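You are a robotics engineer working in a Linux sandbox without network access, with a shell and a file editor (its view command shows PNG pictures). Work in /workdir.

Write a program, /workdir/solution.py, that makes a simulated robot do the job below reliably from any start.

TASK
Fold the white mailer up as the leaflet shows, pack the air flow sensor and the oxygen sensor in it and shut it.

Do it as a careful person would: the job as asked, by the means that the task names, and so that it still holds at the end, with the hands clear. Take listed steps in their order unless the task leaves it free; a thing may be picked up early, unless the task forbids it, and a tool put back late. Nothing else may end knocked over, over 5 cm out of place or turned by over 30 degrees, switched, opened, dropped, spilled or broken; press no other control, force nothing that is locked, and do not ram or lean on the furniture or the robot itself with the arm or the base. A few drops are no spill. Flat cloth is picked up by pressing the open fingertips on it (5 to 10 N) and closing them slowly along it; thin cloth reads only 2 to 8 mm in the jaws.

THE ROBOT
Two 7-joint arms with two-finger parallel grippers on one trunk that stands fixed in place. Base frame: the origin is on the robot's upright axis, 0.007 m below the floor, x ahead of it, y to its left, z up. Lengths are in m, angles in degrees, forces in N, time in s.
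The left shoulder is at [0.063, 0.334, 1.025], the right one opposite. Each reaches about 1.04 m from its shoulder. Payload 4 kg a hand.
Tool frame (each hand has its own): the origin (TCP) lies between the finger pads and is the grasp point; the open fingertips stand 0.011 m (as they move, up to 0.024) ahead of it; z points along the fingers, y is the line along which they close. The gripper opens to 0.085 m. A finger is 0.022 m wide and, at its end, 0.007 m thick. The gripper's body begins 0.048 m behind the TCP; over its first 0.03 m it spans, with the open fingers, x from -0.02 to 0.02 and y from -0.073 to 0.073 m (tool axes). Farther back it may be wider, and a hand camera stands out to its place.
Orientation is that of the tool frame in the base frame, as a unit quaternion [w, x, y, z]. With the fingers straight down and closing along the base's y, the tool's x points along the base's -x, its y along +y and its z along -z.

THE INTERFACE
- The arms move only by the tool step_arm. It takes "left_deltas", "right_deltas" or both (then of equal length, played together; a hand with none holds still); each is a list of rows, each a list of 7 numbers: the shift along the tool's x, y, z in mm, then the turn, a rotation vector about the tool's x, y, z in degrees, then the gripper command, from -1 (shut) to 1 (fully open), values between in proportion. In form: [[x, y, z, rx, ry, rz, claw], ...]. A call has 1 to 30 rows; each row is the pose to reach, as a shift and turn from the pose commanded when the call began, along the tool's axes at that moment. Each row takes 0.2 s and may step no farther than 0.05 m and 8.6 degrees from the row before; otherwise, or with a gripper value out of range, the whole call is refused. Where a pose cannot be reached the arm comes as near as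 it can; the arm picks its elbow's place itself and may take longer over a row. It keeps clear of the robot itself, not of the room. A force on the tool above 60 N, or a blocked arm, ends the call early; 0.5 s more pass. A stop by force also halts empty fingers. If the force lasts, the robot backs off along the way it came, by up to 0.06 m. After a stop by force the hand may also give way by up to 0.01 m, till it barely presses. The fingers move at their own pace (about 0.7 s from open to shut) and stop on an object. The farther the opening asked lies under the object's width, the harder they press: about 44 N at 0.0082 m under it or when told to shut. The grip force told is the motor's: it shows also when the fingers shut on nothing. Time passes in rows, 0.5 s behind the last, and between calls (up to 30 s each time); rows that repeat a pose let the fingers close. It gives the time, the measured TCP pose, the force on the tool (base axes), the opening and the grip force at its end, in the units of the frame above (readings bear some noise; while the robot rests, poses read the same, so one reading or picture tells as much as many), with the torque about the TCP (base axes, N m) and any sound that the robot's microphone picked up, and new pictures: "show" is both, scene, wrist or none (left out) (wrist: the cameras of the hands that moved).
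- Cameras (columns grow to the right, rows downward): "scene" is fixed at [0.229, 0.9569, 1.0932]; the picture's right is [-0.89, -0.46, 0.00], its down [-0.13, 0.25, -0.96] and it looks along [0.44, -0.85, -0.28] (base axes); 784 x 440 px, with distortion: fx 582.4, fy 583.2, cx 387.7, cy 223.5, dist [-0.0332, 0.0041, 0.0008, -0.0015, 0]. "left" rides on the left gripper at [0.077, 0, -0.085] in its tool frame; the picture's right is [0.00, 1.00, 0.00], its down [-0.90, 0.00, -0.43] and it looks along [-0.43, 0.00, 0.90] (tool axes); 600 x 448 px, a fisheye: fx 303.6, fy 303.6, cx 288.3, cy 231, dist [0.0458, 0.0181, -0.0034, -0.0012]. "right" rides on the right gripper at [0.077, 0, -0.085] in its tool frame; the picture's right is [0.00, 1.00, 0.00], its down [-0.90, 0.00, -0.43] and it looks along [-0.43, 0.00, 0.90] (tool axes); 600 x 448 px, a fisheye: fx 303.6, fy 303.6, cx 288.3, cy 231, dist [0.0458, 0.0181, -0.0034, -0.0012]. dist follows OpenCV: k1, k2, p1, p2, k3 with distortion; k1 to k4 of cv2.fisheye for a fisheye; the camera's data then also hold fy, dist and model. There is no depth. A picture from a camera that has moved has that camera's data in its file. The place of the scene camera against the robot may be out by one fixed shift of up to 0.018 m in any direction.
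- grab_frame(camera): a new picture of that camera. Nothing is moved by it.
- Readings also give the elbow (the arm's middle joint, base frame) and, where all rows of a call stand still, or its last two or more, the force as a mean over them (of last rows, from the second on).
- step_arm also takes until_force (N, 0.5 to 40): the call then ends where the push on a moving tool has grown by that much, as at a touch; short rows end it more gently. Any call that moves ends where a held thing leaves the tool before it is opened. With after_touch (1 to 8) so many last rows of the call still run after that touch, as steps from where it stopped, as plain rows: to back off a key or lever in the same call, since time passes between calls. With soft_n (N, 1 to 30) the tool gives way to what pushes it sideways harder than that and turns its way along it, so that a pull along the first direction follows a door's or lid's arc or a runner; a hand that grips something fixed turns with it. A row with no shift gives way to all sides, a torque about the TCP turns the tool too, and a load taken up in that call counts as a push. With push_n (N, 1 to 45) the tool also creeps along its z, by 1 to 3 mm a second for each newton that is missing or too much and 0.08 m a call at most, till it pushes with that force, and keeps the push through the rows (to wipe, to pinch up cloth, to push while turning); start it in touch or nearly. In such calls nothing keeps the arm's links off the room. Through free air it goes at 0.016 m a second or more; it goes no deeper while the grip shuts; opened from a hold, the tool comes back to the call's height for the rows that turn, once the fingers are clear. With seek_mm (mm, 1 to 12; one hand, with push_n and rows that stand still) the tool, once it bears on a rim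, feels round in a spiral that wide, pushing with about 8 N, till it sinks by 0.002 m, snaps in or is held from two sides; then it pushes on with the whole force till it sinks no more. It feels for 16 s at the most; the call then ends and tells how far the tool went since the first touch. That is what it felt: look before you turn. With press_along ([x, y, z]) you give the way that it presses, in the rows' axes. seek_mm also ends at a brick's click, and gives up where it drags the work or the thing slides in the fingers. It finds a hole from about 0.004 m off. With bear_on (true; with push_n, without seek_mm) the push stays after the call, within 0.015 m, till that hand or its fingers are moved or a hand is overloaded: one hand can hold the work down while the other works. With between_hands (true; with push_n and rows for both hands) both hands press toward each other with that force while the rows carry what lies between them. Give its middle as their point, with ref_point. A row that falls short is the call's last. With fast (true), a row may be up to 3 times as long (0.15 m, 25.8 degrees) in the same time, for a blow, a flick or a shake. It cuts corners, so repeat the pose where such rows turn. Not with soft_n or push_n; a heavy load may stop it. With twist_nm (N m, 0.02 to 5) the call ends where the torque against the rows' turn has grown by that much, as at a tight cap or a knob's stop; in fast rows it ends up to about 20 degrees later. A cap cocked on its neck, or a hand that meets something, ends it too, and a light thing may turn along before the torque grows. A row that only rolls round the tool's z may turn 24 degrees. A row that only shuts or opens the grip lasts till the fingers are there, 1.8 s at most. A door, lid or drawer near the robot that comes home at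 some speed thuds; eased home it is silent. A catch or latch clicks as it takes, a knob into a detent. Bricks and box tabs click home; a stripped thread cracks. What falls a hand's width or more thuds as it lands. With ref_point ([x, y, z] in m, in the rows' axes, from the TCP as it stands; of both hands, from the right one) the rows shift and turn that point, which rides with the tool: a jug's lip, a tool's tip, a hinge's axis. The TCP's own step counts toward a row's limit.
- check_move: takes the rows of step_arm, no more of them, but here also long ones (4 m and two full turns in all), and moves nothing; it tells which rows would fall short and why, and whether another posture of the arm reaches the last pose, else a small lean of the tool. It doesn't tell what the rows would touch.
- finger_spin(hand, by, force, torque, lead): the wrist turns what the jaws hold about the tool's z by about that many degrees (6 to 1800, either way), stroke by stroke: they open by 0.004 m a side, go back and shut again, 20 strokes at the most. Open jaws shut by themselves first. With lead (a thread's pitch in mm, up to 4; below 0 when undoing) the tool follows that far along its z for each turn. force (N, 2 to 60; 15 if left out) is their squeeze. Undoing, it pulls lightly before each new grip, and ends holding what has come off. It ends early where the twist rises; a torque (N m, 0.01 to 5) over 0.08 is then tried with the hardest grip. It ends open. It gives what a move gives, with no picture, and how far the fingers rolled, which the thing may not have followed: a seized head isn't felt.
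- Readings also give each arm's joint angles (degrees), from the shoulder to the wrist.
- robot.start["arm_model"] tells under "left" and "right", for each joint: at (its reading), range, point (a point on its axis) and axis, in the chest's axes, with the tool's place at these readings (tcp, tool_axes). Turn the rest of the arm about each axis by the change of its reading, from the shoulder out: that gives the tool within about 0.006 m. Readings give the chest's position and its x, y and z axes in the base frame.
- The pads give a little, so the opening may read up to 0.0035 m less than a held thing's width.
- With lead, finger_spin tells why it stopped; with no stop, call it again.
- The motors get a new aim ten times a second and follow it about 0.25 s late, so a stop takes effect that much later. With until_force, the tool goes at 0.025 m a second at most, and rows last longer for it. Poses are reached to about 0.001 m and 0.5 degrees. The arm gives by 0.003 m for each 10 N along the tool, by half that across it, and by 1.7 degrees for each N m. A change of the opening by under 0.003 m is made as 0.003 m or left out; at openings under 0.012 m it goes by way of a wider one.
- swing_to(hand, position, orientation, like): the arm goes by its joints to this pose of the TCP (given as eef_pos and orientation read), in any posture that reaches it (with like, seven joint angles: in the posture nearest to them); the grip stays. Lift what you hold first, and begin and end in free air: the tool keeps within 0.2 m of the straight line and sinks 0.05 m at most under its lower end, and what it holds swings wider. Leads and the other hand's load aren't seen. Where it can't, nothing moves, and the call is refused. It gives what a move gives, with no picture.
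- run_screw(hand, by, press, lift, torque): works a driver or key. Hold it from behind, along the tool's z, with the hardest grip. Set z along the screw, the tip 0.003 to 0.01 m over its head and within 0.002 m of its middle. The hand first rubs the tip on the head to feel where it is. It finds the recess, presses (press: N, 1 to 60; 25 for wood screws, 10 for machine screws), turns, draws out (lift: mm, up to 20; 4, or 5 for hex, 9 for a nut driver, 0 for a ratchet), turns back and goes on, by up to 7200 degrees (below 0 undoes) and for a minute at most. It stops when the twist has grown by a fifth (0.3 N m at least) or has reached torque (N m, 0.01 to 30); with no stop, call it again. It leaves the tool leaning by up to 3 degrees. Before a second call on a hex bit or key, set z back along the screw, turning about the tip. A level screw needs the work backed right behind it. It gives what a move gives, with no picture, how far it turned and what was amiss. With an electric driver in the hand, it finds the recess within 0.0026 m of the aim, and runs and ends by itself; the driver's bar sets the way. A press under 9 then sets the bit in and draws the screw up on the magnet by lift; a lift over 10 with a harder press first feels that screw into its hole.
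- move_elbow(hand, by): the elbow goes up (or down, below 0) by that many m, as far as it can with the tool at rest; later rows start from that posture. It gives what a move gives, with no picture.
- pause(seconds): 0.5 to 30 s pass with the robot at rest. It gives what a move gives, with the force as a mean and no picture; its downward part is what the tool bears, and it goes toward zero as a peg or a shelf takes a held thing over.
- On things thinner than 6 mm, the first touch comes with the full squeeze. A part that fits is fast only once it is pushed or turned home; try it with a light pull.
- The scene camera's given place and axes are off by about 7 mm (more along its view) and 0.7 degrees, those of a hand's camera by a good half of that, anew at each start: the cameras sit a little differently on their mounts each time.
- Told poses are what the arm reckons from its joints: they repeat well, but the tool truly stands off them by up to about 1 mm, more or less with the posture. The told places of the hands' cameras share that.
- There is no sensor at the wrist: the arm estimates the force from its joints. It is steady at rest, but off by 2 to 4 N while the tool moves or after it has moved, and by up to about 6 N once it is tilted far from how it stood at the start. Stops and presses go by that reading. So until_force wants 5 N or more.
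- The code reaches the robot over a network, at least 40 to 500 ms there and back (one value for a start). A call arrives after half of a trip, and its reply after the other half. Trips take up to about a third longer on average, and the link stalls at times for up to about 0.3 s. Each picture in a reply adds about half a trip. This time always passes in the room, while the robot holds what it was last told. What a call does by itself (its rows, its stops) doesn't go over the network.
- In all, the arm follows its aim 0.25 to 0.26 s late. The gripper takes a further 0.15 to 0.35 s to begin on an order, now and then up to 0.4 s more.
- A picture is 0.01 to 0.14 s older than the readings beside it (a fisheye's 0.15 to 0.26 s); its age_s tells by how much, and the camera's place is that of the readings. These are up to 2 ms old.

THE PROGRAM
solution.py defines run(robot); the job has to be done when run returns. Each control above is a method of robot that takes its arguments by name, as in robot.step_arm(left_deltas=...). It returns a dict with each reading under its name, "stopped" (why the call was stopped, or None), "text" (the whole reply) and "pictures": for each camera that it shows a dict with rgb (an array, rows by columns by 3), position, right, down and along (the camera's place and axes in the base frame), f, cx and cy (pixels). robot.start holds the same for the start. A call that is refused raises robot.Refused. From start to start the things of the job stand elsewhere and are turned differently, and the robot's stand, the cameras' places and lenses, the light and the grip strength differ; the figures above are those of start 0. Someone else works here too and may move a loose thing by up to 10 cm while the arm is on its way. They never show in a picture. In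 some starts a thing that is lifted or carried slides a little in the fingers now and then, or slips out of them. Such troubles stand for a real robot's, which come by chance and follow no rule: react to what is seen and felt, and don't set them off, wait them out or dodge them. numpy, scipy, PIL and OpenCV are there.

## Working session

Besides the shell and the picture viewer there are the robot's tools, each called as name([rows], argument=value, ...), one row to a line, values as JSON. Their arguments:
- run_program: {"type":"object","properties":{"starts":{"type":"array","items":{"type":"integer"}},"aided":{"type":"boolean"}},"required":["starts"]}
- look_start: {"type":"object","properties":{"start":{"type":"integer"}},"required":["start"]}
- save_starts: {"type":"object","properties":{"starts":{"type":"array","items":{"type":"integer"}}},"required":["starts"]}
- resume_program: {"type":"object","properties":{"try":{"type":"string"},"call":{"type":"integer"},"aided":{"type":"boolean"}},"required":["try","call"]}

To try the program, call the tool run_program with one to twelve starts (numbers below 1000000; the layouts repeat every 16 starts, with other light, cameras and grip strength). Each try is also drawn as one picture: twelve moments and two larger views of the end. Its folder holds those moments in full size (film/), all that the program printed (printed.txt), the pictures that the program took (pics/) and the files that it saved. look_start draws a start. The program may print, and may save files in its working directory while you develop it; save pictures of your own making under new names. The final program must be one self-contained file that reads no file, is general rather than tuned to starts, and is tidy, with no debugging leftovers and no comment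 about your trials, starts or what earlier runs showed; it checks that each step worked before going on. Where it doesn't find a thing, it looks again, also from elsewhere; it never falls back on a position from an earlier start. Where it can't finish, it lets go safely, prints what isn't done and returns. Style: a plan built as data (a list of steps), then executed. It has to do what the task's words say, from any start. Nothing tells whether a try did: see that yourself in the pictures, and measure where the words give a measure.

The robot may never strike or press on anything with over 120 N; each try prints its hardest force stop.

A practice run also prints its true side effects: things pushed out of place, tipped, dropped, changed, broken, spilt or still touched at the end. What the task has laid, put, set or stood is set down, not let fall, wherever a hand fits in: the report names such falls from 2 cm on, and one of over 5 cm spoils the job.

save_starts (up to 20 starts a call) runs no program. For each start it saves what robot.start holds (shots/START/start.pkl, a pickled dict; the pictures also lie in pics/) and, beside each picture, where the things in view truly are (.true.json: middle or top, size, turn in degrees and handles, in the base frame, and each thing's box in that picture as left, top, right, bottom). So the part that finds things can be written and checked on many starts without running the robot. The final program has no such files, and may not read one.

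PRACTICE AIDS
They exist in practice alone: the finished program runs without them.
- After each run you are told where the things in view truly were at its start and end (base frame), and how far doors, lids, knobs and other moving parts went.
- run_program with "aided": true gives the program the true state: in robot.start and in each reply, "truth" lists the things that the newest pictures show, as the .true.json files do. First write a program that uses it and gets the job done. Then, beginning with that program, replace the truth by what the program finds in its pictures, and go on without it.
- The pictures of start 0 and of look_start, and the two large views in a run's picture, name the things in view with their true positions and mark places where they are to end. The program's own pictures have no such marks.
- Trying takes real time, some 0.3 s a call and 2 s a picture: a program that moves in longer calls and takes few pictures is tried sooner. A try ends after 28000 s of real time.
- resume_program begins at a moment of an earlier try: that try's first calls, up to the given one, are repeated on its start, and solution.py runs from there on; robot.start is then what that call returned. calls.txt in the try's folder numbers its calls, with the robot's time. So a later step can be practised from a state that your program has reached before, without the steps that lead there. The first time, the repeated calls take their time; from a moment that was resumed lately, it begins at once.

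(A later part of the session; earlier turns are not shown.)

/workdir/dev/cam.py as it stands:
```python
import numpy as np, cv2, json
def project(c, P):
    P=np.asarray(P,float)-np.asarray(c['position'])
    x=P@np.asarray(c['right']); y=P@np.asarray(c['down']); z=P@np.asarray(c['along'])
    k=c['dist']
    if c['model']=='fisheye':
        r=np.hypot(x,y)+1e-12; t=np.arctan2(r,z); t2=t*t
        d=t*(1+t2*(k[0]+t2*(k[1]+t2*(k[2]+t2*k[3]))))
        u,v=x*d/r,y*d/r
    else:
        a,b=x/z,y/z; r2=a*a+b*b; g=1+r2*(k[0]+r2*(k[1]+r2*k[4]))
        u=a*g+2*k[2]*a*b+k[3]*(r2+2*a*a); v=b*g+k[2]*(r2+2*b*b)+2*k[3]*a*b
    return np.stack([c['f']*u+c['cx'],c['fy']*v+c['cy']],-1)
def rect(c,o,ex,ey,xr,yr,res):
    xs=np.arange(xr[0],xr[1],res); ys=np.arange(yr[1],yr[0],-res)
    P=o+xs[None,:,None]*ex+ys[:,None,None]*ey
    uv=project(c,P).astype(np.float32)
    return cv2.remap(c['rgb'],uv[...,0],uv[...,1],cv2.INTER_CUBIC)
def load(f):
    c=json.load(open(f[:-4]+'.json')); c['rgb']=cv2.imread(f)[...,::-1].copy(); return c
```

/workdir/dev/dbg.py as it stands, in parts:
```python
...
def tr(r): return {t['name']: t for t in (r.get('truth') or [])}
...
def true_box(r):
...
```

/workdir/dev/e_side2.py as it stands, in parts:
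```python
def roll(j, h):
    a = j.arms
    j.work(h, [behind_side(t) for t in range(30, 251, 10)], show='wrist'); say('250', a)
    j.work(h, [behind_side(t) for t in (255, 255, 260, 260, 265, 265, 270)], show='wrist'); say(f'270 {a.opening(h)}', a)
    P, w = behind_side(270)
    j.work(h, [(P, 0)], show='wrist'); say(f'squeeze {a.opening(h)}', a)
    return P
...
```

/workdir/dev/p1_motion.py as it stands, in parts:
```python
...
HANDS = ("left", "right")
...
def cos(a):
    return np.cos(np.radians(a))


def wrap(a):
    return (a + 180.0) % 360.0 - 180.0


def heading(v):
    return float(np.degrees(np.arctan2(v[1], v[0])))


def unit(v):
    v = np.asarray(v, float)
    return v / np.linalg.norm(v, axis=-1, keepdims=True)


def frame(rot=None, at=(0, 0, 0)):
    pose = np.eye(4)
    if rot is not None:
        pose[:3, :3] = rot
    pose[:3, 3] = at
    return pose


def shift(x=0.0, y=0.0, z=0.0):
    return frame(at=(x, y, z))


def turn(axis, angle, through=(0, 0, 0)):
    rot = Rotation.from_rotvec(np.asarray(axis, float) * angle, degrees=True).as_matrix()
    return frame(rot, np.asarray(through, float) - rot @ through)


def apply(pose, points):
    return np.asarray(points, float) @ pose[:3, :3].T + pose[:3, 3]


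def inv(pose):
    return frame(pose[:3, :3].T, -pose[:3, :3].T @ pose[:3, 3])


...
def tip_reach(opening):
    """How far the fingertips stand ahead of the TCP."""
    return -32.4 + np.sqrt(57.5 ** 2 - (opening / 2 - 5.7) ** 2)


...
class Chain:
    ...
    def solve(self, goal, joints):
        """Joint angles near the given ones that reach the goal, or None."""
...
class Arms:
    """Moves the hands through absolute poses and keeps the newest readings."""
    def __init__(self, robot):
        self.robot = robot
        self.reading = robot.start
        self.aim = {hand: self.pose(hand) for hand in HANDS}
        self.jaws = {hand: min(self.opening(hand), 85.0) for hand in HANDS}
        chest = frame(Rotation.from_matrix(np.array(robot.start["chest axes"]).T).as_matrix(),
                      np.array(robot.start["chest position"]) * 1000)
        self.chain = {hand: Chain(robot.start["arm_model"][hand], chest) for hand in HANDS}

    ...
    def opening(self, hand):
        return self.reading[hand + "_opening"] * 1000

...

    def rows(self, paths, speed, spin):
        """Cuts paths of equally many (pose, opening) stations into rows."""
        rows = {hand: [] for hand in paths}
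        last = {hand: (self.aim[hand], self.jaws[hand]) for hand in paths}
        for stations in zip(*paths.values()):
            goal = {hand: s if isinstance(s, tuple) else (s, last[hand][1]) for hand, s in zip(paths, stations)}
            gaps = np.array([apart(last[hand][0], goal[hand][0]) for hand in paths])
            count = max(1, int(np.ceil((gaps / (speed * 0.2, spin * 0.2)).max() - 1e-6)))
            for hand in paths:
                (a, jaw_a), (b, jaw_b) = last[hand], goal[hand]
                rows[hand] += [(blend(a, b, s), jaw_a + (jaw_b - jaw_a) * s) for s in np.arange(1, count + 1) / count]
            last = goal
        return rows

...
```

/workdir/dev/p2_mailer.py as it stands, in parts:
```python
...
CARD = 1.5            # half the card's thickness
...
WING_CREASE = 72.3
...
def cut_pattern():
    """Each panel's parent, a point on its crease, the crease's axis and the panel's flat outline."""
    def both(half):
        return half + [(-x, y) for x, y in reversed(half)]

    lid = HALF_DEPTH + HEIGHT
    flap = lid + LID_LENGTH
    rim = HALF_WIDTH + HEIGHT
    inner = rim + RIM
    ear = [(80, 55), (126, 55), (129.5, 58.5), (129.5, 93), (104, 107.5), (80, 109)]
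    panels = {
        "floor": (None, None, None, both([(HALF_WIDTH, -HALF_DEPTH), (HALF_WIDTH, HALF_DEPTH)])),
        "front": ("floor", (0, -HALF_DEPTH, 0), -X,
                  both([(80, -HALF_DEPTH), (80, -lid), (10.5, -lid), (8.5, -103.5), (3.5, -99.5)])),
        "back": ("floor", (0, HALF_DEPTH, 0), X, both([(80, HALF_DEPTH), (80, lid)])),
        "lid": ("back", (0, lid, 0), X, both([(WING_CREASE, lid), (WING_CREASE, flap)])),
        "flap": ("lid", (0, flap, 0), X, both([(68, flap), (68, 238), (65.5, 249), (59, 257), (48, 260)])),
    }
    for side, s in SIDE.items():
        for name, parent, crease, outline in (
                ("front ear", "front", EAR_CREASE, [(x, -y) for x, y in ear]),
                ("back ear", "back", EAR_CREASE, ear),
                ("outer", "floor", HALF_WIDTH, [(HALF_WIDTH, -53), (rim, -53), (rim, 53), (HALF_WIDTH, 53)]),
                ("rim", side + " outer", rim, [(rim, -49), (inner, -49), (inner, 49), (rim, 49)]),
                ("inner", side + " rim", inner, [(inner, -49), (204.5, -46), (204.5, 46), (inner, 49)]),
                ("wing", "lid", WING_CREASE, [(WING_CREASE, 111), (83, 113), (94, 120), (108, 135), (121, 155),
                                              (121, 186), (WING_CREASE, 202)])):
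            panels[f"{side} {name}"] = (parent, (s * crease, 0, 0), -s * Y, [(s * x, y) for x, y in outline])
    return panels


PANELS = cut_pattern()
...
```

View /workdir/tmp/m.png

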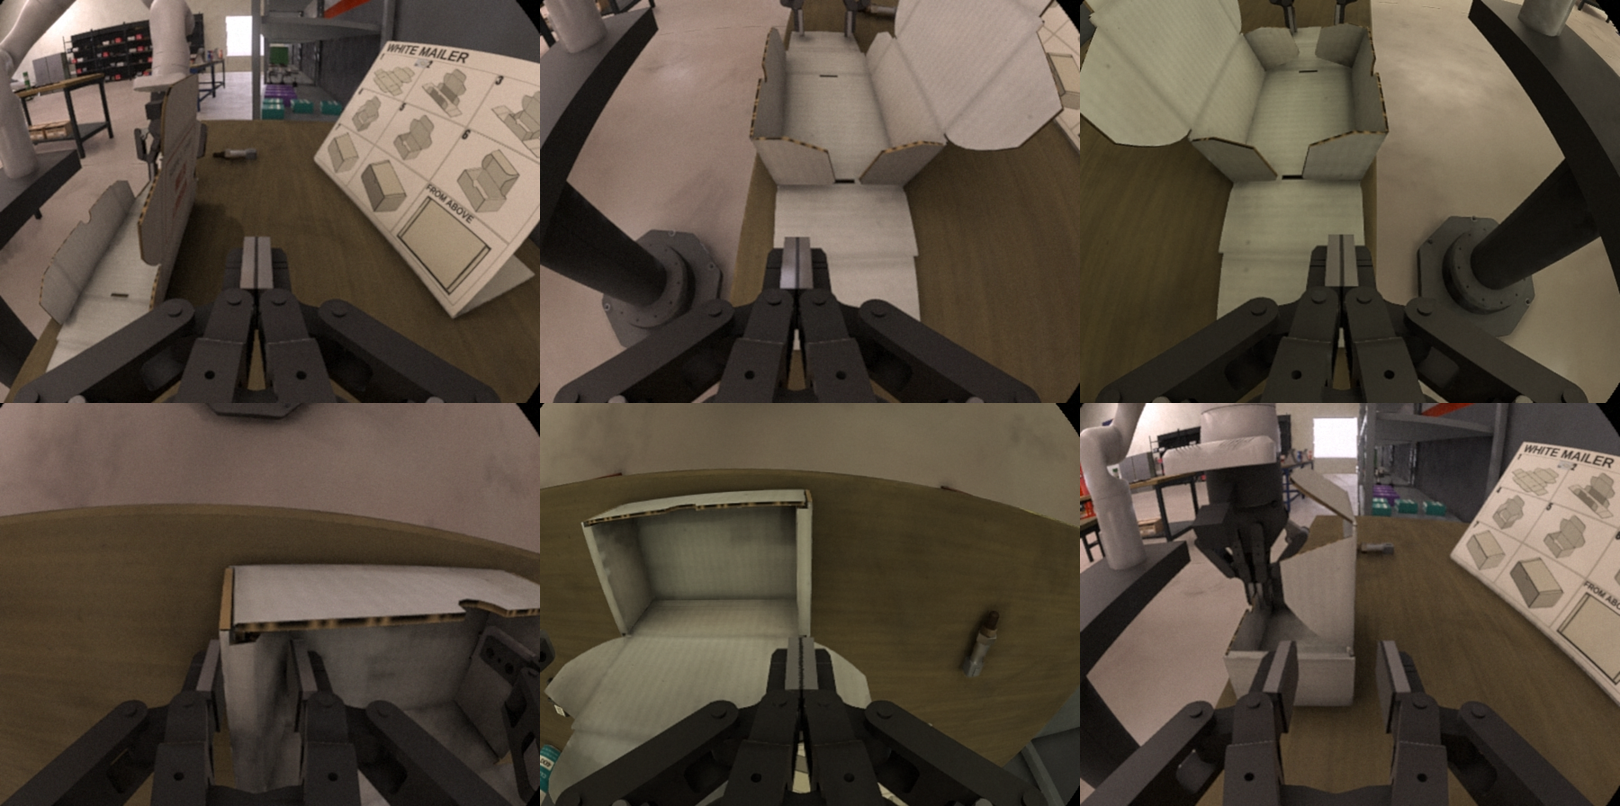

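```bash
cd /workdir && python3 - <<'EOF'
import re
s=open('dev/p2_mailer.py').read()
s=s.replace("(204.5, -46), (204.5, 46)","(204.2, -46), (204.2, 46)")
s+='''

def chart_pattern():
    chart = np.full((800, 880), 255, np.uint8)
    for k, (*_, outline) in enumerate(PANELS.values()):
        cv2.fillPoly(chart, [np.int32(np.round(np.add(outline, (220, 125)) * 2))], k)
    return chart


CHART = chart_pattern()


def panel_at(points):
    """The number of the panel at these points of the flat blank; 255 beside it."""
    cells = np.clip((points[..., :2] + (220, 125)) * 2 + 0.5, 0, (879, 799)).astype(int)
    return CHART[cells[..., 1], cells[..., 0]]


def trace_edges(spacing=5.0):
    """Points along the panels' outlines, on both faces: panel, place, outward normal, and whether it is a cut."""
    found = []
    for k, (*_, outline) in enumerate(PANELS.values()):
        corners = np.c_[outline, np.zeros(len(outline))]
        for a, b in zip(corners, np.roll(corners, -1, 0)):
            normal = np.cross(unit(b - a), Z)
            normal *= -1 if panel_at((a + b) / 2 + 1.5 * normal) == k else 1
            count = int(np.linalg.norm(b - a) / spacing)
            found += [(k, a + (b - a) * (i + 0.5) / count + face * Z, normal)
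                      for i in range(count) for face in (CARD, -CARD)]
    panel, place, normal = map(np.array, zip(*found))
    return panel, place, normal, panel_at(place + normal) == 255


EDGE_PANEL, EDGE_PLACE, EDGE_NORMAL, EDGE_IS_CUT = trace_edges()


class Mailer:
    """The mailer's pose in the room and the angles of its creases."""

    def __init__(self, pose, angles=None):
        self.pose = pose
        self.angles = {name: 0.0 for name in PANELS} | (angles or {})
        poses = {}
        for name, (parent, through, axis, _) in PANELS.items():
            poses[name] = poses[parent] @ turn(axis, self.angles[name], through) if parent else pose
        self.panels = np.array(list(poses.values()))

    def bent(self, angles):
        return Mailer(self.pose, self.angles | angles)

    def edges(self, which=slice(None)):
        """Places, outward normals and face normals of edge points."""
        poses = self.panels[EDGE_PANEL[which]]
        turned = poses[:, :3, :3] @ np.stack([EDGE_PLACE[which], EDGE_NORMAL[which]], -1)
        return turned[..., 0] + poses[:, :3, 3], turned[..., 1], poses[:, :3, 2] * np.sign(EDGE_PLACE[which, 2:])

    def first_hit(self, eye, points):
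        """The share of the way from the eye to each point at which that ray first meets card."""
        nearest = np.full(len(points), np.inf)
        for k, pose in enumerate(self.panels):
            start, rays = apply(inv(pose), eye), (points - eye) @ pose[:3, :3]
            share = (np.sign(start[2]) * CARD - start[2]) / (rays[:, 2] + 1e-9)
            hit = (share > 0) & (panel_at(start + rays * share[:, None]) == k)
            nearest[hit] = np.minimum(nearest, share)[hit]
        return nearest
'''
open('dev/p2_mailer.py','w').write(s)
s=open('dev/p1_motion.py').read()
s=s.replace('''    def rows(self, paths''','''    def balls(self, hand):
        """Balls (x, y, z, radius) that cover a hand and its forearm."""
        half = self.opening(hand) / 2
        tip = tip_reach(2 * half)
        rods = [((0, 0, -100), (0, 0, -330), 46), ((84, 0, -100), (50, 0, -150), 26)]
        for s in (-1, 1):
            rods += [((0, s * (half + 17), tip - 47), (0, s * 50, -80), 21), ((50, s * 25, -155), (50, 0, -155), 28)]
            for x in (-1, 1):
                rods += [((6 * x, s * (half + 4), tip - 4), (6 * x, s * (half + 6), tip - 36), 9),
                         ((12 * x, s * (half + 7), tip - 45), (12 * x, s * 13, -78), 13)]
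        balls = np.vstack([np.linspace((*a, r), (*b, r), 6) for a, b, r in rods])
        balls[:, :3] = apply(self.pose(hand), balls[:, :3])
        return np.vstack([balls, np.linspace(balls[5], (*np.multiply(self.reading[hand + "_elbow"], 1000), 55), 8)])

    def rows(self, paths''')
open('dev/p1_motion.py','w').write(s)
EOF
cat > dev/p3_sight.py <<'EOF'


# ---------------------------------------------------------------- seeing the mailer

class View:
    """A picture from a hand's camera. The mount corrects the place that is told for that camera."""

    def __init__(self, hand, picture, mount, balls):
        self.hand = hand
        self.lens = picture
        axes = np.c_[picture["right"], picture["down"], picture["along"]]
        self.pose = frame(Rotation.from_matrix(axes).as_matrix(), np.multiply(picture["position"], 1000)) @ mount
        self.colour = cv2.GaussianBlur(np.float32(picture["rgb"]), (0, 0), 0.7)
        self.white = self.colour[..., 2].copy()    # card is far bluer than wood and than its own cut edges
        self.balls = balls[np.linalg.norm(balls[:, :3] - self.eye, axis=1) > balls[:, 3] + 15]

    @property
    def eye(self):
        return self.pose[:3, 3]

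    def pixels(self, points):
        local = apply(inv(self.pose), points)
        aside = np.hypot(local[..., 0], local[..., 1]) + 1e-9
        angle = np.minimum(np.arctan2(aside, local[..., 2]), 1.6)
        scale = angle * np.polyval([*self.lens["dist"][::-1], 1], angle ** 2) / aside
        return local[..., :2] * scale[..., None] * (self.lens["f"], self.lens["fy"]) + (self.lens["cx"], self.lens["cy"])

    def read(self, image, points):
        pixels = self.pixels(points)
        return ndimage.map_coordinates(image, [pixels[..., 1], pixels[..., 0]], order=1, mode="nearest")

    def shows(self, points):
        """Whether these points lie in the picture and clear of the robot."""
        pixels, size = self.pixels(points), np.array(self.white.shape[::-1])
        rays, centres = unit(points - self.eye), self.balls[:, :3] - self.eye
        grazing = np.sqrt((centres ** 2).sum(1) - self.balls[:, 3] ** 2)
        return (((pixels > 4) & (pixels < size - 5)).all(-1) & (rays @ self.pose[:3, 2] > cos(56))
                & (rays @ centres.T < grazing).all(-1))

    def marks(self, mailer, bench):
        """The edge points that should show as steps from light to dark: numbers, places, and a pixel along and across."""
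        place, normal, face = mailer.edges()
        ray = place - self.eye
        distance = np.linalg.norm(ray, axis=1)
        pixel = distance[:, None] / self.lens["f"]
        cut_shows = EDGE_IS_CUT & ((ray * normal).sum(1) < 0)
        along = np.cross(normal, face)
        across = unit(np.cross(along, ray))
        slant = (across * np.where(cut_shows[:, None], -face, normal)).sum(1)
        across *= np.sign(slant)[:, None] * pixel
        which = np.flatnonzero((cut_shows | ((ray * face).sum(1) < 0)) & self.shows(place))
        light, here, dark = mailer.first_hit(self.eye, np.vstack([(place + k * across)[which] for k in (-2.5, 0, 3)])
                                             ).reshape(3, -1)
        against_bench = np.isinf(dark) & bench.lies_behind(self.eye, place[which])
        wide_cut = (cut_shows & (np.abs(slant) * 2 * CARD > 1.3 * pixel[:, 0]))[which]
        which = which[(here > 1 - 2 / distance[which]) & np.isfinite(light) & (wide_cut | against_bench)]
        return which, place[which], (along * pixel)[which], across[which]

    def steps(self, place, across):
        """How clearly, from 0 to 1, the picture turns from light to dark across these places."""
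        light, dark = self.read(self.white, place - across), self.read(self.white, place + across)
        return np.clip((light - dark) / (light + dark + 10) * 5 - 0.3, 0, 1)

    def offsets(self, place, along, across, span):
        """How many pixels from each mark its edge is found, looking so many to each side; NaN where there is none."""
        ks = np.arange(-span - 2, span + 3.0)
        line = place[:, None] + across[:, None] * ks[:, None]
        profile = sum(self.read(self.white, line + k * along[:, None]) for k in (-1.5, 0, 1.5)) / 3
        fall = (profile[:, :-2] - profile[:, 2:]) / (profile.max(1, keepdims=True) + 5)
        before, peak, after = fall[:, :-2], fall[:, 1:-1], fall[:, 2:]
        merit = peak * ((peak >= before) & (peak > after) & (peak > 0.09)) * np.exp(-0.5 * (ks[2:-2] / span) ** 2)
        exact = ks[2:-2] + 0.5 * (after - before) / np.maximum(2 * peak - before - after, 1e-6)
        return np.where(merit.max(1) > 0, exact[np.arange(len(place)), merit.argmax(1)], np.nan)


def search_pose(views, mailer, bench, span, turns):
    """The likeliest poses of the mailer within so many mm (x and y of the room) and degrees."""
    middle = apply(mailer.pose, (0, 50, 0))
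    marks = [view.marks(mailer, bench) for view in views]
    if not any(mailer.angles.values()):
        outline = np.flatnonzero((panel_at(EDGE_PLACE + 6 * EDGE_NORMAL) == 255) & (EDGE_PLACE[:, 2] > 0))
        place, normal, _ = mailer.edges(outline)
        marks = [(outline, place, None, normal)] * len(views)

    def ranked(centre, reach, step):
        xs, ys, yaws = (c + np.arange(-(r // s), r // s + 1) * s for c, r, s in zip(centre, reach, (step, step, step / 3)))
        shifts = np.array([(x, y, 0) for x in xs for y in ys])[:, None]
        score = np.zeros((len(yaws), len(shifts)))
        for view, (_, place, _, across) in zip(views, marks):
            some = slice(None, None, len(place) // 70 + 1)
            for k, yaw in enumerate(yaws):
                spin = turn(Z, yaw, middle)
                score[k] += view.steps(apply(spin, place[some]) + shifts, 0.8 * step * unit(across[some]) @ spin[:3, :3].T).sum(1)
        score = score.reshape(len(yaws), len(xs), len(ys))
        peaks = np.argwhere(score == ndimage.maximum_filter(score, 3))
        return sorted(((score[k, i, j], (xs[i], ys[j], yaws[k])) for k, i, j in peaks), reverse=True)

    found = [ranked(guess, (18, 18, 6), 6)[0] for _, guess in ranked((0, 0, 0), (*span, turns), 18)[:8]]
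    found = [ranked(guess, (6, 6, 2), 3)[0] for _, guess in found]
    x, y, yaw = max(found)[1]
    return Mailer(shift(x, y) @ turn(Z, yaw, middle) @ mailer.pose, mailer.angles)


def carried_by(name):
    """The numbers of a panel and of all that hang on it."""
    return [list(PANELS).index(name)] + [k for child in PANELS if PANELS[child][0] == name for k in carried_by(child)]


def search_angle(views, mailer, bench, name, span):
    """The mailer with one crease at the angle that the pictures bear out best."""
    def score(trial):
        total = -abs(trial.angles[name] - mailer.angles[name]) / 20
        for view in views:
            which, place, along, across = view.marks(trial, bench)
            own = np.isin(EDGE_PANEL[which], carried_by(name))
            total += (view.steps(place[own], 1.8 * across[own]) - 0.3).sum()
        return total

    return max((mailer.bent({name: mailer.angles[name] + d}) for d in np.arange(-span, span + 0.1, 1.5)), key=score)


def fit_mailer(views, mailer, bench, slack, spans=(7, 4, 2, 2)):
    """Lays the mailer's edges onto those in the pictures.

    slack names what may change, and by about how much: x, y, z, yaw, creases, and the hands' camera mounts.
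    Returns the mailer, and for each panel how many of its marks were looked for and how many were found.
    """
    names = [name for name in slack if name not in HANDS]
    cameras = [name for name in slack if name in HANDS]
    scale = np.r_[[slack[name] for name in names], [slack[hand] * s for hand in cameras for s in (1, 1, 1, .1, .1, .1)]]
    told = [view.pose for view in views]

    def state(values):
        change = dict(zip(names, values))
        pose = shift(*(change.get(k, 0) for k in "xyz")) @ mailer.pose @ turn(Z, change.get("yaw", 0))
        for hand, error in zip(cameras, values[len(names):].reshape(-1, 6)):
            for view, place in zip(views, told):
                if view.hand == hand:
                    view.pose = place @ shift(*error[:3]) @ turn(error[3:], 1)
        return Mailer(pose, {name: angle + change.get(name, 0) for name, angle in mailer.angles.items()})

    def match(trial, span):
        """For each edge that is found, the plane through it and the eye, in the camera's axes."""
        matches, tally = [], np.zeros((2, len(PANELS)))
        for view in views:
            which, place, along, across = view.marks(trial, bench)
            offset = view.offsets(place, along, across, span)
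            ok = np.isfinite(offset)
            plane = np.cross(along, place + across * offset[:, None] - view.eye)[ok]
            matches.append((which[ok], unit(plane) @ view.pose[:3, :3]))
            tally += [np.bincount(EDGE_PANEL[w], minlength=len(PANELS)) for w in (which, which[np.abs(offset) < 1.6])]
        return matches, tally

    def misfit(values):
        trial = state(values)
        return np.concatenate([(unit(apply(inv(view.pose), trial.edges(which)[0])) * plane).sum(1) * view.lens["f"]
                               for view, (which, plane) in zip(views, matches)])

    values = np.zeros(len(scale))
    for span in spans:
        matches, _ = match(state(values), span)
        error = misfit(values)
        slope = np.array([(misfit(values + nudge) - error) / 0.01 for nudge in np.eye(len(scale)) * 0.01]).T
        step = np.zeros(len(scale))
        for width in np.geomspace(span, span / 4, 6):
            weighted = slope.T / (1 + ((error + slope @ step) / width) ** 2)
            step = -np.linalg.solve(weighted @ slope + np.diag(scale ** -2.0), weighted @ error + values / scale ** 2)
        values = values + step
    fitted = state(values)
    return fitted, match(fitted, 2)[1]
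EOF
cat > dev/vis.py <<'EOF'
exec(open('/workdir/dev/geo.py').read())
class FakeRobot:
    def __init__(s, st): s.start = st
class NoBench:
    def lies_behind(s, eye, p): return np.ones(len(p), bool)
def start_views(n):
    st = pickle.load(open(f'/workdir/shots/{n}/start.pkl', 'rb')); a = Arms(FakeRobot(st))
    balls = np.vstack([a.balls(h) for h in HANDS]); T = {}
    for f in glob.glob(f'/workdir/shots/{n}/pics/*.true.json'):
        d = json.load(open(f))
        for t in (d if isinstance(d, list) else d.get('things', d)): T[t['name']] = t
    return [View(h, st['pictures'][h], np.eye(4), balls) for h in HANDS], {'truth': list(T.values())}
def overlay(v, m, bench, k=1):
    im = cv2.resize(np.ascontiguousarray(v.lens['rgb'][..., ::-1]), None, fx=k, fy=k, interpolation=cv2.INTER_CUBIC)
    im = np.clip(im * (200 / np.percentile(im, 97)), 0, 255).astype(np.uint8)
    w, p, al, ac = v.marks(m, bench); o = v.offsets(p, al, ac, 2) if len(w) else []
    for q, e in zip((v.pixels(p) + .5) * k - .5, o):
        cv2.circle(im, tuple(int(round(x * 8)) for x in q), 8, (0, 200, 0) if abs(e) < 1.6 else (0, 0, 255), -1, cv2.LINE_AA, 3)
    return im
def grid(ims, n):
    ims = list(ims) + [np.zeros_like(ims[0])] * (-len(ims) % n)
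    return np.vstack([np.hstack(ims[i:i + n]) for i in range(0, len(ims), n)])
EOF
cat > tmp/a.py <<'EOF'
exec(open('/workdir/dev/vis.py').read())
ims=[]
for n in range(16):
    vs,r=start_views(n); B=true_box(r); t=time.time()
    m=search_pose(vs,Mailer(shift(620,-50,744)),NoBench(),(200,450),180); t1=time.time()
    m2,ta=fit_mailer(vs,m,NoBench(),dict(x=20,y=20,z=10,yaw=5,left=3,right=3))
    print(n,(m.pose-B)[:3,3],(m2.pose-B)[:3,3],'%.1f'%wrap(heading(m2.pose[:,0])-heading(B[:,0])),ta.sum(1),'%.1f %.2f'%(t1-t,time.time()-t1))
    if n in (11,14,10): ims+=[overlay(v,m2,NoBench()) for v in vs]
cv2.imwrite('/workdir/tmp/m.png',grid(ims,2))
EOF
python3 tmp/a.py
```

```text
0 [ -9.  -12.4  -5. ] [-5.2 -0.8  0. ] -0.2 [474. 467.] 1.6 0.07
1 [ 7.8  2.9 -7. ] [2.2 0.3 0.8] 0.4 [496. 434.] 1.3 0.06
2 [-4.7 -7.3  0. ] [-2.4 -2.8 -0.1] -0.0 [463. 443.] 1.3 0.06
3 [-1.4  6.8 -2. ] [-4.3 -0.3  2.9] 0.2 [499. 496.] 1.2 0.06
4 [ -8.7 -12.1   0. ] [-8.4 -4.3  7. ] -0.0 [299. 281.] 1.2 0.05
5 [ 2.6  4.  -7. ] [-2.4  1.4  2.8] -0.2 [313. 303.] 1.3 0.05
6 [-0.5  6.5 -3. ] [-1.8 -1.3 -0.5] -0.0 [502. 490.] 1.3 0.06
7 [ 2.6 -5.6 -6. ] [-1.2 -2.2 -4.4] -0.0 [453. 433.] 1.3 0.06
8 [-3.8  1.4  8. ] [-1.   0.5 -0.6] -0.0 [428. 409.] 1.2 0.06
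9 [-0.5 -1.7  0. ] [-4.2 -1.4  1.7] -0.0 [468. 447.] 1.3 0.07
10 [-9.6 -2.1 -5. ] [-3.5 -1.6 -3.7] -0.2 [509. 496.] 1.2 0.06
11 [-7.2 -6.9  1. ] [-6.  -3.4  5.8] 0.2 [369. 357.] 1.2 0.05
12 [ 1.7 -2.8  0. ] [ 0.7 -2.3  0. ] -0.1 [495. 483.] 1.2 0.07
13 [ 1.8 -6.8 11. ] [ 0.4 -2.8  0.4] -0.2 [434. 431.] 1.2 0.06
14 [-1.6 -2.5 10. ] [ 0.2 -1.5  0.5] -0.1 [493. 478.] 1.3 0.06
15 [-0.9  3.7 10. ] [0.1 0.7 4.4] -0.2 [492. 487.] 1.3 0.06
```

View /workdir/tmp/m.png

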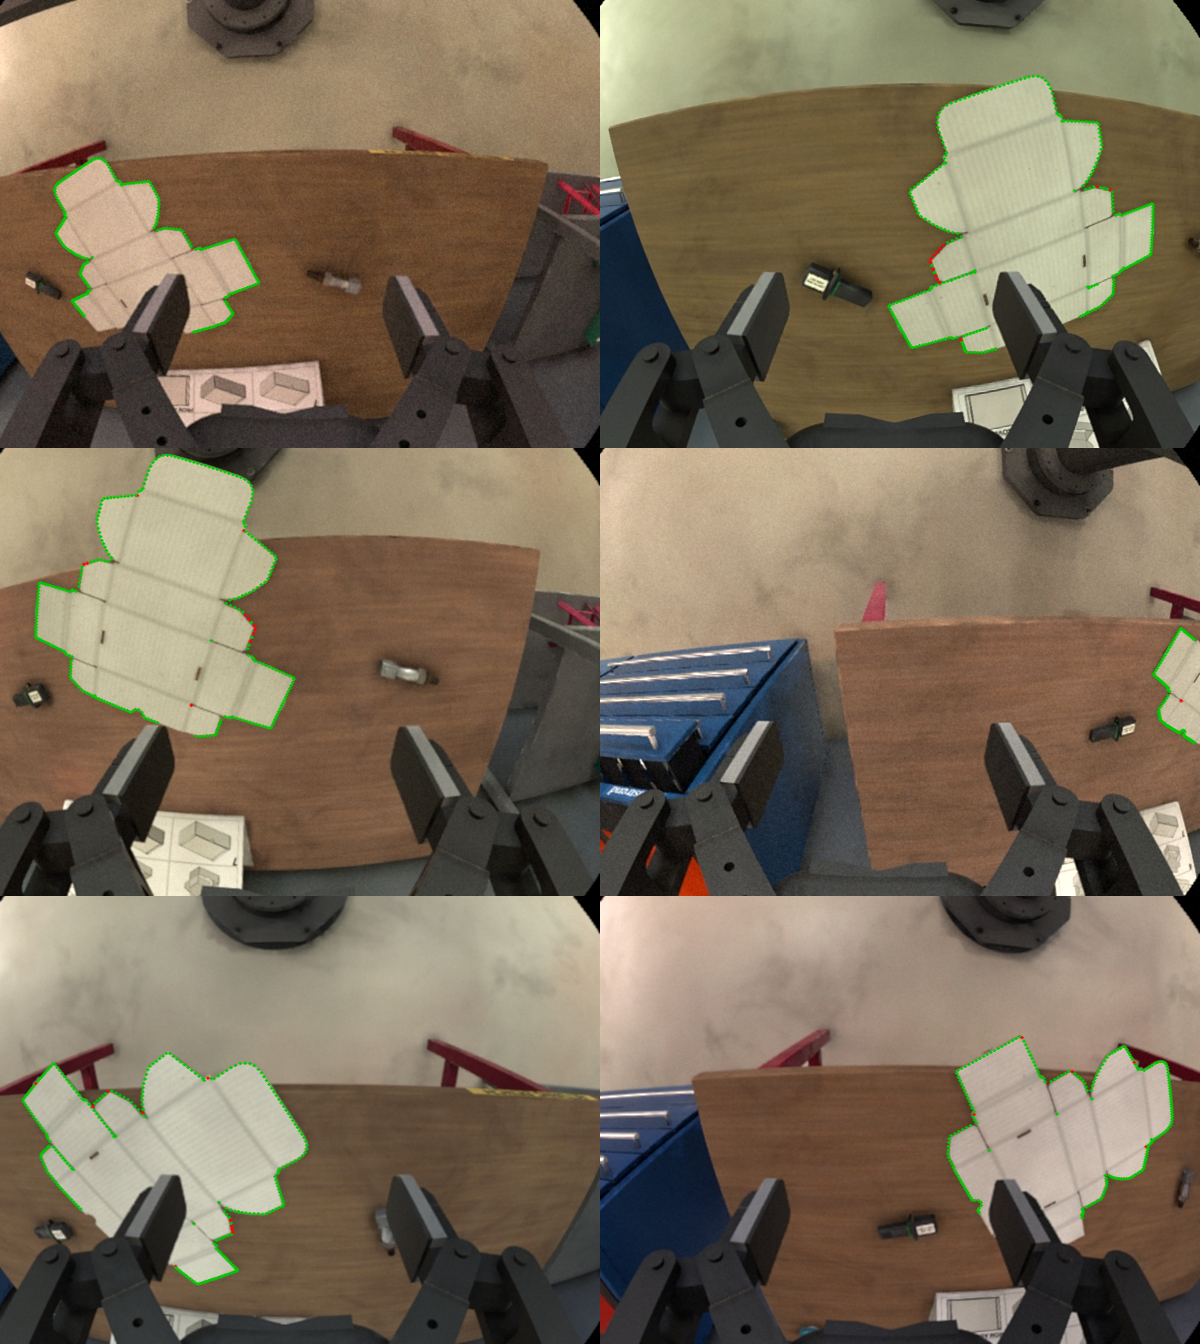

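```bash
cd /workdir && cat > tmp/a.py <<'EOF'
exec(open('/workdir/dev/vis.py').read())
K=3
xs=np.arange(-10,220,1/K); ys=np.arange(270,-120,-1/K)
G=np.stack([*np.meshgrid(xs,ys),np.full((len(ys),len(xs)),CARD)],-1)
acc=0;wt=1e-9; res={}
for n in range(16):
    vs,r=start_views(n); B=true_box(r)
    for v in vs:
        m,ta=fit_mailer([v],Mailer(B),NoBench(),{'x':20,'y':20,'z':10,'yaw':5,v.hand:3},(12,7,4,2,2))
        if ta[1].sum()<200: continue
        w,p,al,ac=v.marks(m,NoBench()); o=v.offsets(p,al,ac,3); nrm=m.edges(w)[1]
        for k,e,a,nn in zip(w,o,ac,nrm):
            s=unit(a)@nn
            if np.isfinite(e) and s>.6 and np.linalg.norm(a)<1.5: res.setdefault(k,[]).append(e*np.linalg.norm(a)/s)
        for sx in (1,-1):
            P=apply(m.pose,G*(sx,1,1)); ok=cv2.resize(v.shows(P[::10,::10]).astype(np.float32),P.shape[1::-1])
            w=ok*(300/np.linalg.norm(P-v.eye,axis=-1))**8
            I=v.read(v.white,P); ref=np.median(v.read(v.white,p-3*ac))
            acc=acc+w*I/ref; wt=wt+w
im=cv2.cvtColor(np.uint8(np.clip(acc/wt*220,0,255)),cv2.COLOR_GRAY2BGR); im2=im.copy()
for *_,o in PANELS.values(): cv2.polylines(im2,[np.int32([((x+10)*K*8,(270-y)*K*8) for x,y in o])],True,(0,0,255),1,cv2.LINE_AA,3)
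cv2.imwrite('/workdir/tmp/m.png',np.hstack([im,im2]))
last=None
for k in sorted(res):
    if len(res[k])<4 or EDGE_PLACE[k,0]<-10: continue
    key=(EDGE_PANEL[k],tuple(np.round(EDGE_NORMAL[k],2)))
    if key!=last: print('\n',list(PANELS)[key[0]],EDGE_PLACE[k,:2],EDGE_NORMAL[k,:2],end=': ')
    last=key; print('%.1f'%np.median(res[k]),end=' ')
EOF
python3 tmp/a.py
```

```text
 front [ 80.  -54.1] [ 1. -0.]: -0.0 
 front [  77.3 -109.7] [-0. -1.]: 0.0 0.1 0.0 0.1 0.1 -0.0 0.0 0.1 0.1 0.0 0.0 0.0 -0.1 
 front [   9.5 -106.6] [-1.  -0.3]: -0.2 
 front [   6.  -101.5] [-0.6 -0.8]: -0.2 
 front [  0.  -99.5] [-0. -1.]: -0.3 
 front [  -6.  -101.5] [ 0.6 -0.8]: -0.2 
 front [  -9.5 -106.6] [ 1.  -0.3]: -0.4 
 back [80.  54.1] [1. 0.]: 0.6 
 lid [ 72.3 112.3] [1. 0.]: -0.0 0.7 0.6 
 lid [ 69.7 209.3] [0. 1.]: 0.6 
 flap [ 68.  212.2] [1. 0.]: -0.5 -0.6 -0.5 -0.6 -0.6 
 flap [ 67.4 240.8] [1.  0.2]: -0.4 -0.4 
 flap [ 63.9 251. ] [0.8 0.6]: -0.7 -0.8 
 flap [ 56.2 257.8] [0.3 1. ]: -0.3 0.4 
 flap [ 45.5 260. ] [0. 1.]: 0.3 0.6 0.7 0.8 0.9 0.6 0.6 0.9 0.6 0.8 0.8 
 right front ear [129.5 -61.4] [ 1. -0.]: -2.1 -2.1 -2.1 -2.1 -2.1 -2.3 
 right front ear [127.  -94.5] [ 0.5 -0.9]: -2.2 -2.0 -1.9 -2.0 -1.9 
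 right front ear [ 101.  -107.7] [ 0.1 -1. ]: -1.5 -1.3 -1.2 -0.9 
 right back ear [129.5  61.4] [1. 0.]: -2.2 -2.1 -2.0 -2.1 -2.1 -2.3 
 right back ear [127.   94.5] [0.5 0.9]: -2.4 -2.1 -2.1 -2.1 -2.0 
 right back ear [101.  107.7] [0.1 1. ]: -1.6 -1.4 -1.4 
 right outer [128.3 -53. ] [ 0. -1.]: 0.2 0.3 0.3 
 right outer [141.5 -50.5] [1. 0.]: 1.0 1.2 
 right outer [138.9  53. ] [0. 1.]: 0.1 0.1 
 right rim [144.8 -49. ] [ 0. -1.]: 0.1 
 right rim [144.8  49. ] [0. 1.]: -0.2 
 right inner [150.7 -48.9] [ 0.1 -1. ]: 0.1 0.1 0.0 0.1 0.1 -0.0 0.0 -0.0 0.0 0.0 -0.0 
 right inner [204.2 -43.4] [1. 0.]: 0.1 0.1 0.1 0.0 -0.0 0.1 0.1 1.4 1.4 1.4 1.4 0.2 0.1 -0.0 -0.1 0.1 0.1 0.0 
 right inner [201.6  46.1] [0.1 1. ]: -0.0 0.0 -0.1 0.0 -0.1 0.0 0.0 -0.0 -0.0 -0.1 -0.1 
 right wing [ 85.8 114.8] [ 0.5 -0.8]: -1.0 -0.5 
 right wing [ 95.8 121.9] [ 0.7 -0.7]: -0.3 0.2 0.3 0.1 
 right wing [109.6 137.5] [ 0.8 -0.5]: 0.2 0.6 0.5 0.4 
 right wing [121.  157.6] [1. 0.]: 0.1 0.1 0.1 0.1 0.1 -0.0 
 right wing [118.6 186.8] [0.3 1. ]: -0.7 -0.5 -0.3 -0.2 -0.1 0.1 0.1 0.3 0.4 0.6 
```

View /workdir/tmp/m.png

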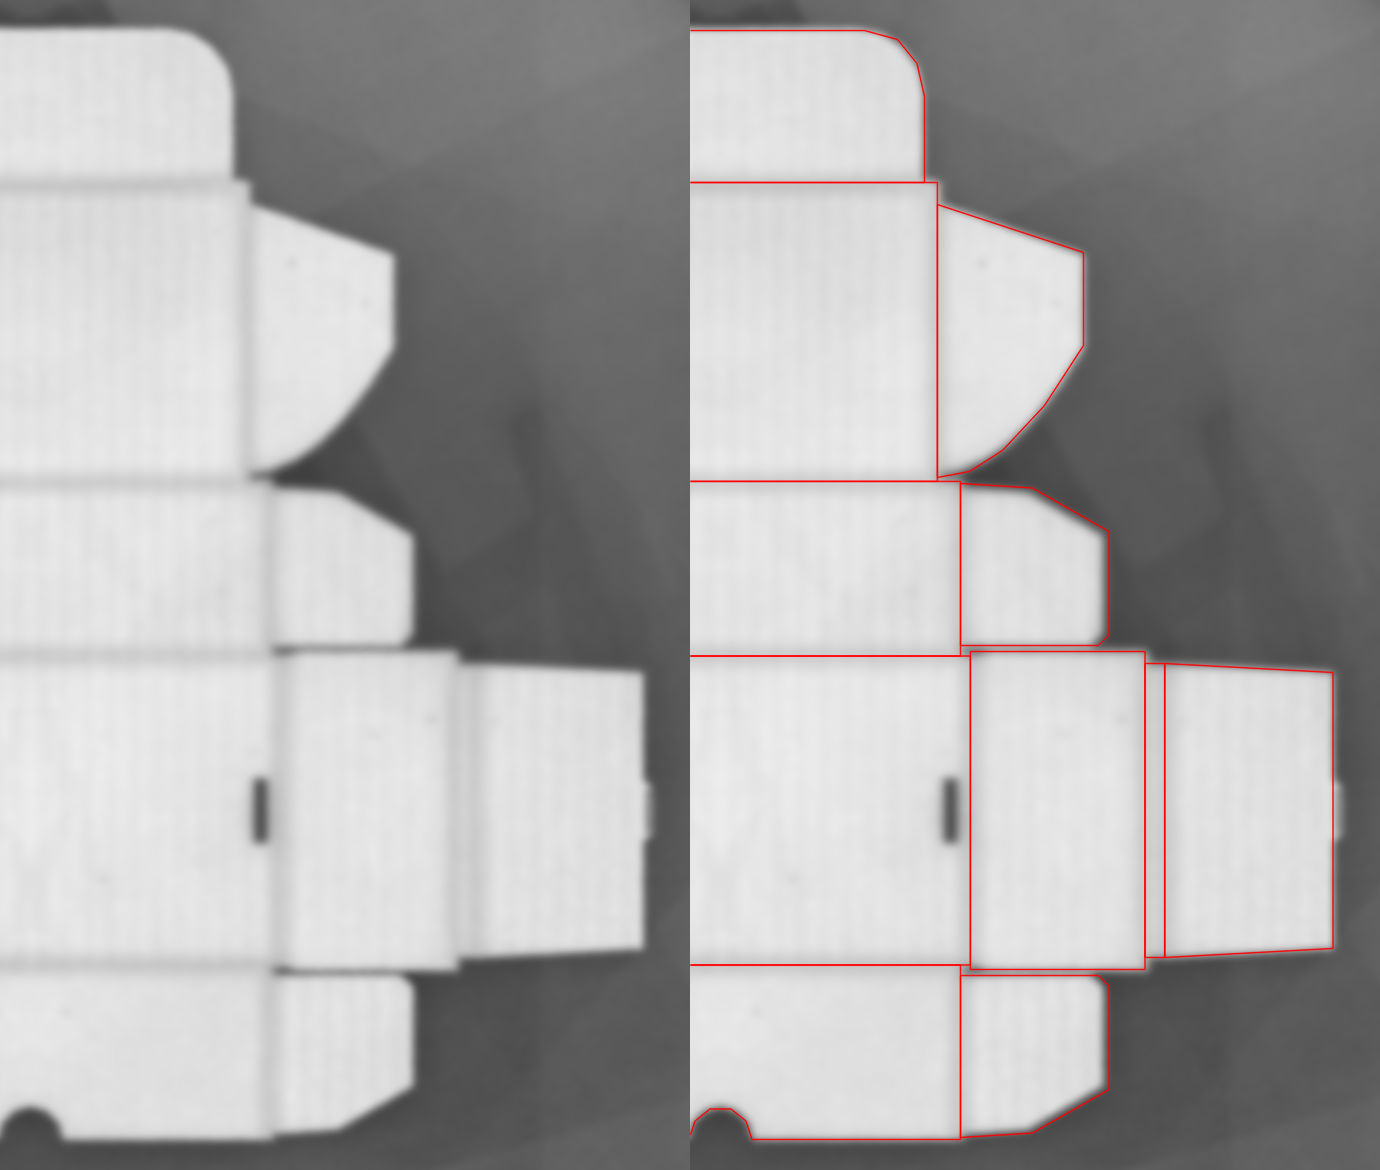

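```bash
cd /workdir && python3 - <<'EOF'
s=open('dev/p2_mailer.py').read()
s=s.replace("[(80, 55), (126, 55), (129.5, 58.5), (129.5, 93), (104, 107.5), (80, 109)]","[(80, 55), (124, 55), (127.4, 58.4), (127.4, 91.6), (102.5, 106), (80, 108.2)]")
s=s.replace("[(68, flap), (68, 238), (65.5, 249), (59, 257), (48, 260)]","[(67.5, flap), (67.5, 239), (64.8, 249), (58, 257), (47, 260.7)]")
s=s.replace("""[(WING_CREASE, 111), (83, 113), (94, 120), (108, 135), (121, 155),
                                              (121, 186), (WING_CREASE, 202)]""","""[(WING_CREASE, 112), (83, 114.5), (94, 120.5), (108, 134.6),
                                              (121, 154.2), (121, 185.2), (WING_CREASE, 202.7)]""")
s=s.replace("[(inner, -49), (204.2, -46), (204.2, 46), (inner, 49)]","""[(inner, -49), (204.2, -46), (204.2, -9.5), (206.6, -9), (206.6, 9),
                                                 (204.2, 9.5), (204.2, 46), (inner, 49)]""")
open('dev/p2_mailer.py','w').write(s)
EOF
cat > tmp/a.py <<'EOF'
exec(open('/workdir/dev/vis.py').read())
K=2
xs=np.arange(-65,65,1/K); ys=np.arange(35,-35,-1/K)
G=np.stack([*np.meshgrid(xs,ys),np.zeros((len(ys),len(xs)))],-1)
out={'oxygen sensor':[],'air flow sensor':[]}
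for n in range(16):
    vs,r=start_views(n); B=true_box(r)
    m,ta=fit_mailer(vs,Mailer(B),NoBench(),{'x':.1,'y':.1,'z':.1,'yaw':.1,'left':3,'right':3},(12,7,4,2,2))
    for v,k in zip(vs,out):
        t=tr(r)[k]; P=apply(shift(*np.multiply(t['centre'],1000))@turn(Z,t['yaw']),G)
        im=np.stack([v.read(np.float32(v.lens['rgb'][...,c]),P) for c in (2,1,0)],-1)
        out[k].append(np.uint8(np.clip(im*110/np.median(im[...,2]),0,255)))
ims=[]
for k in out:
    av=np.uint8(np.clip(np.mean(out[k],0)*1.3,0,255)); g=av.copy(); g[10::20,:]//=2; g[:,10::20]//=2
    ims+=out[k]+[av,g]
cv2.imwrite('/workdir/tmp/m.png',grid(ims,6))
EOF
python3 tmp/a.py
```

```text
(no output)
```

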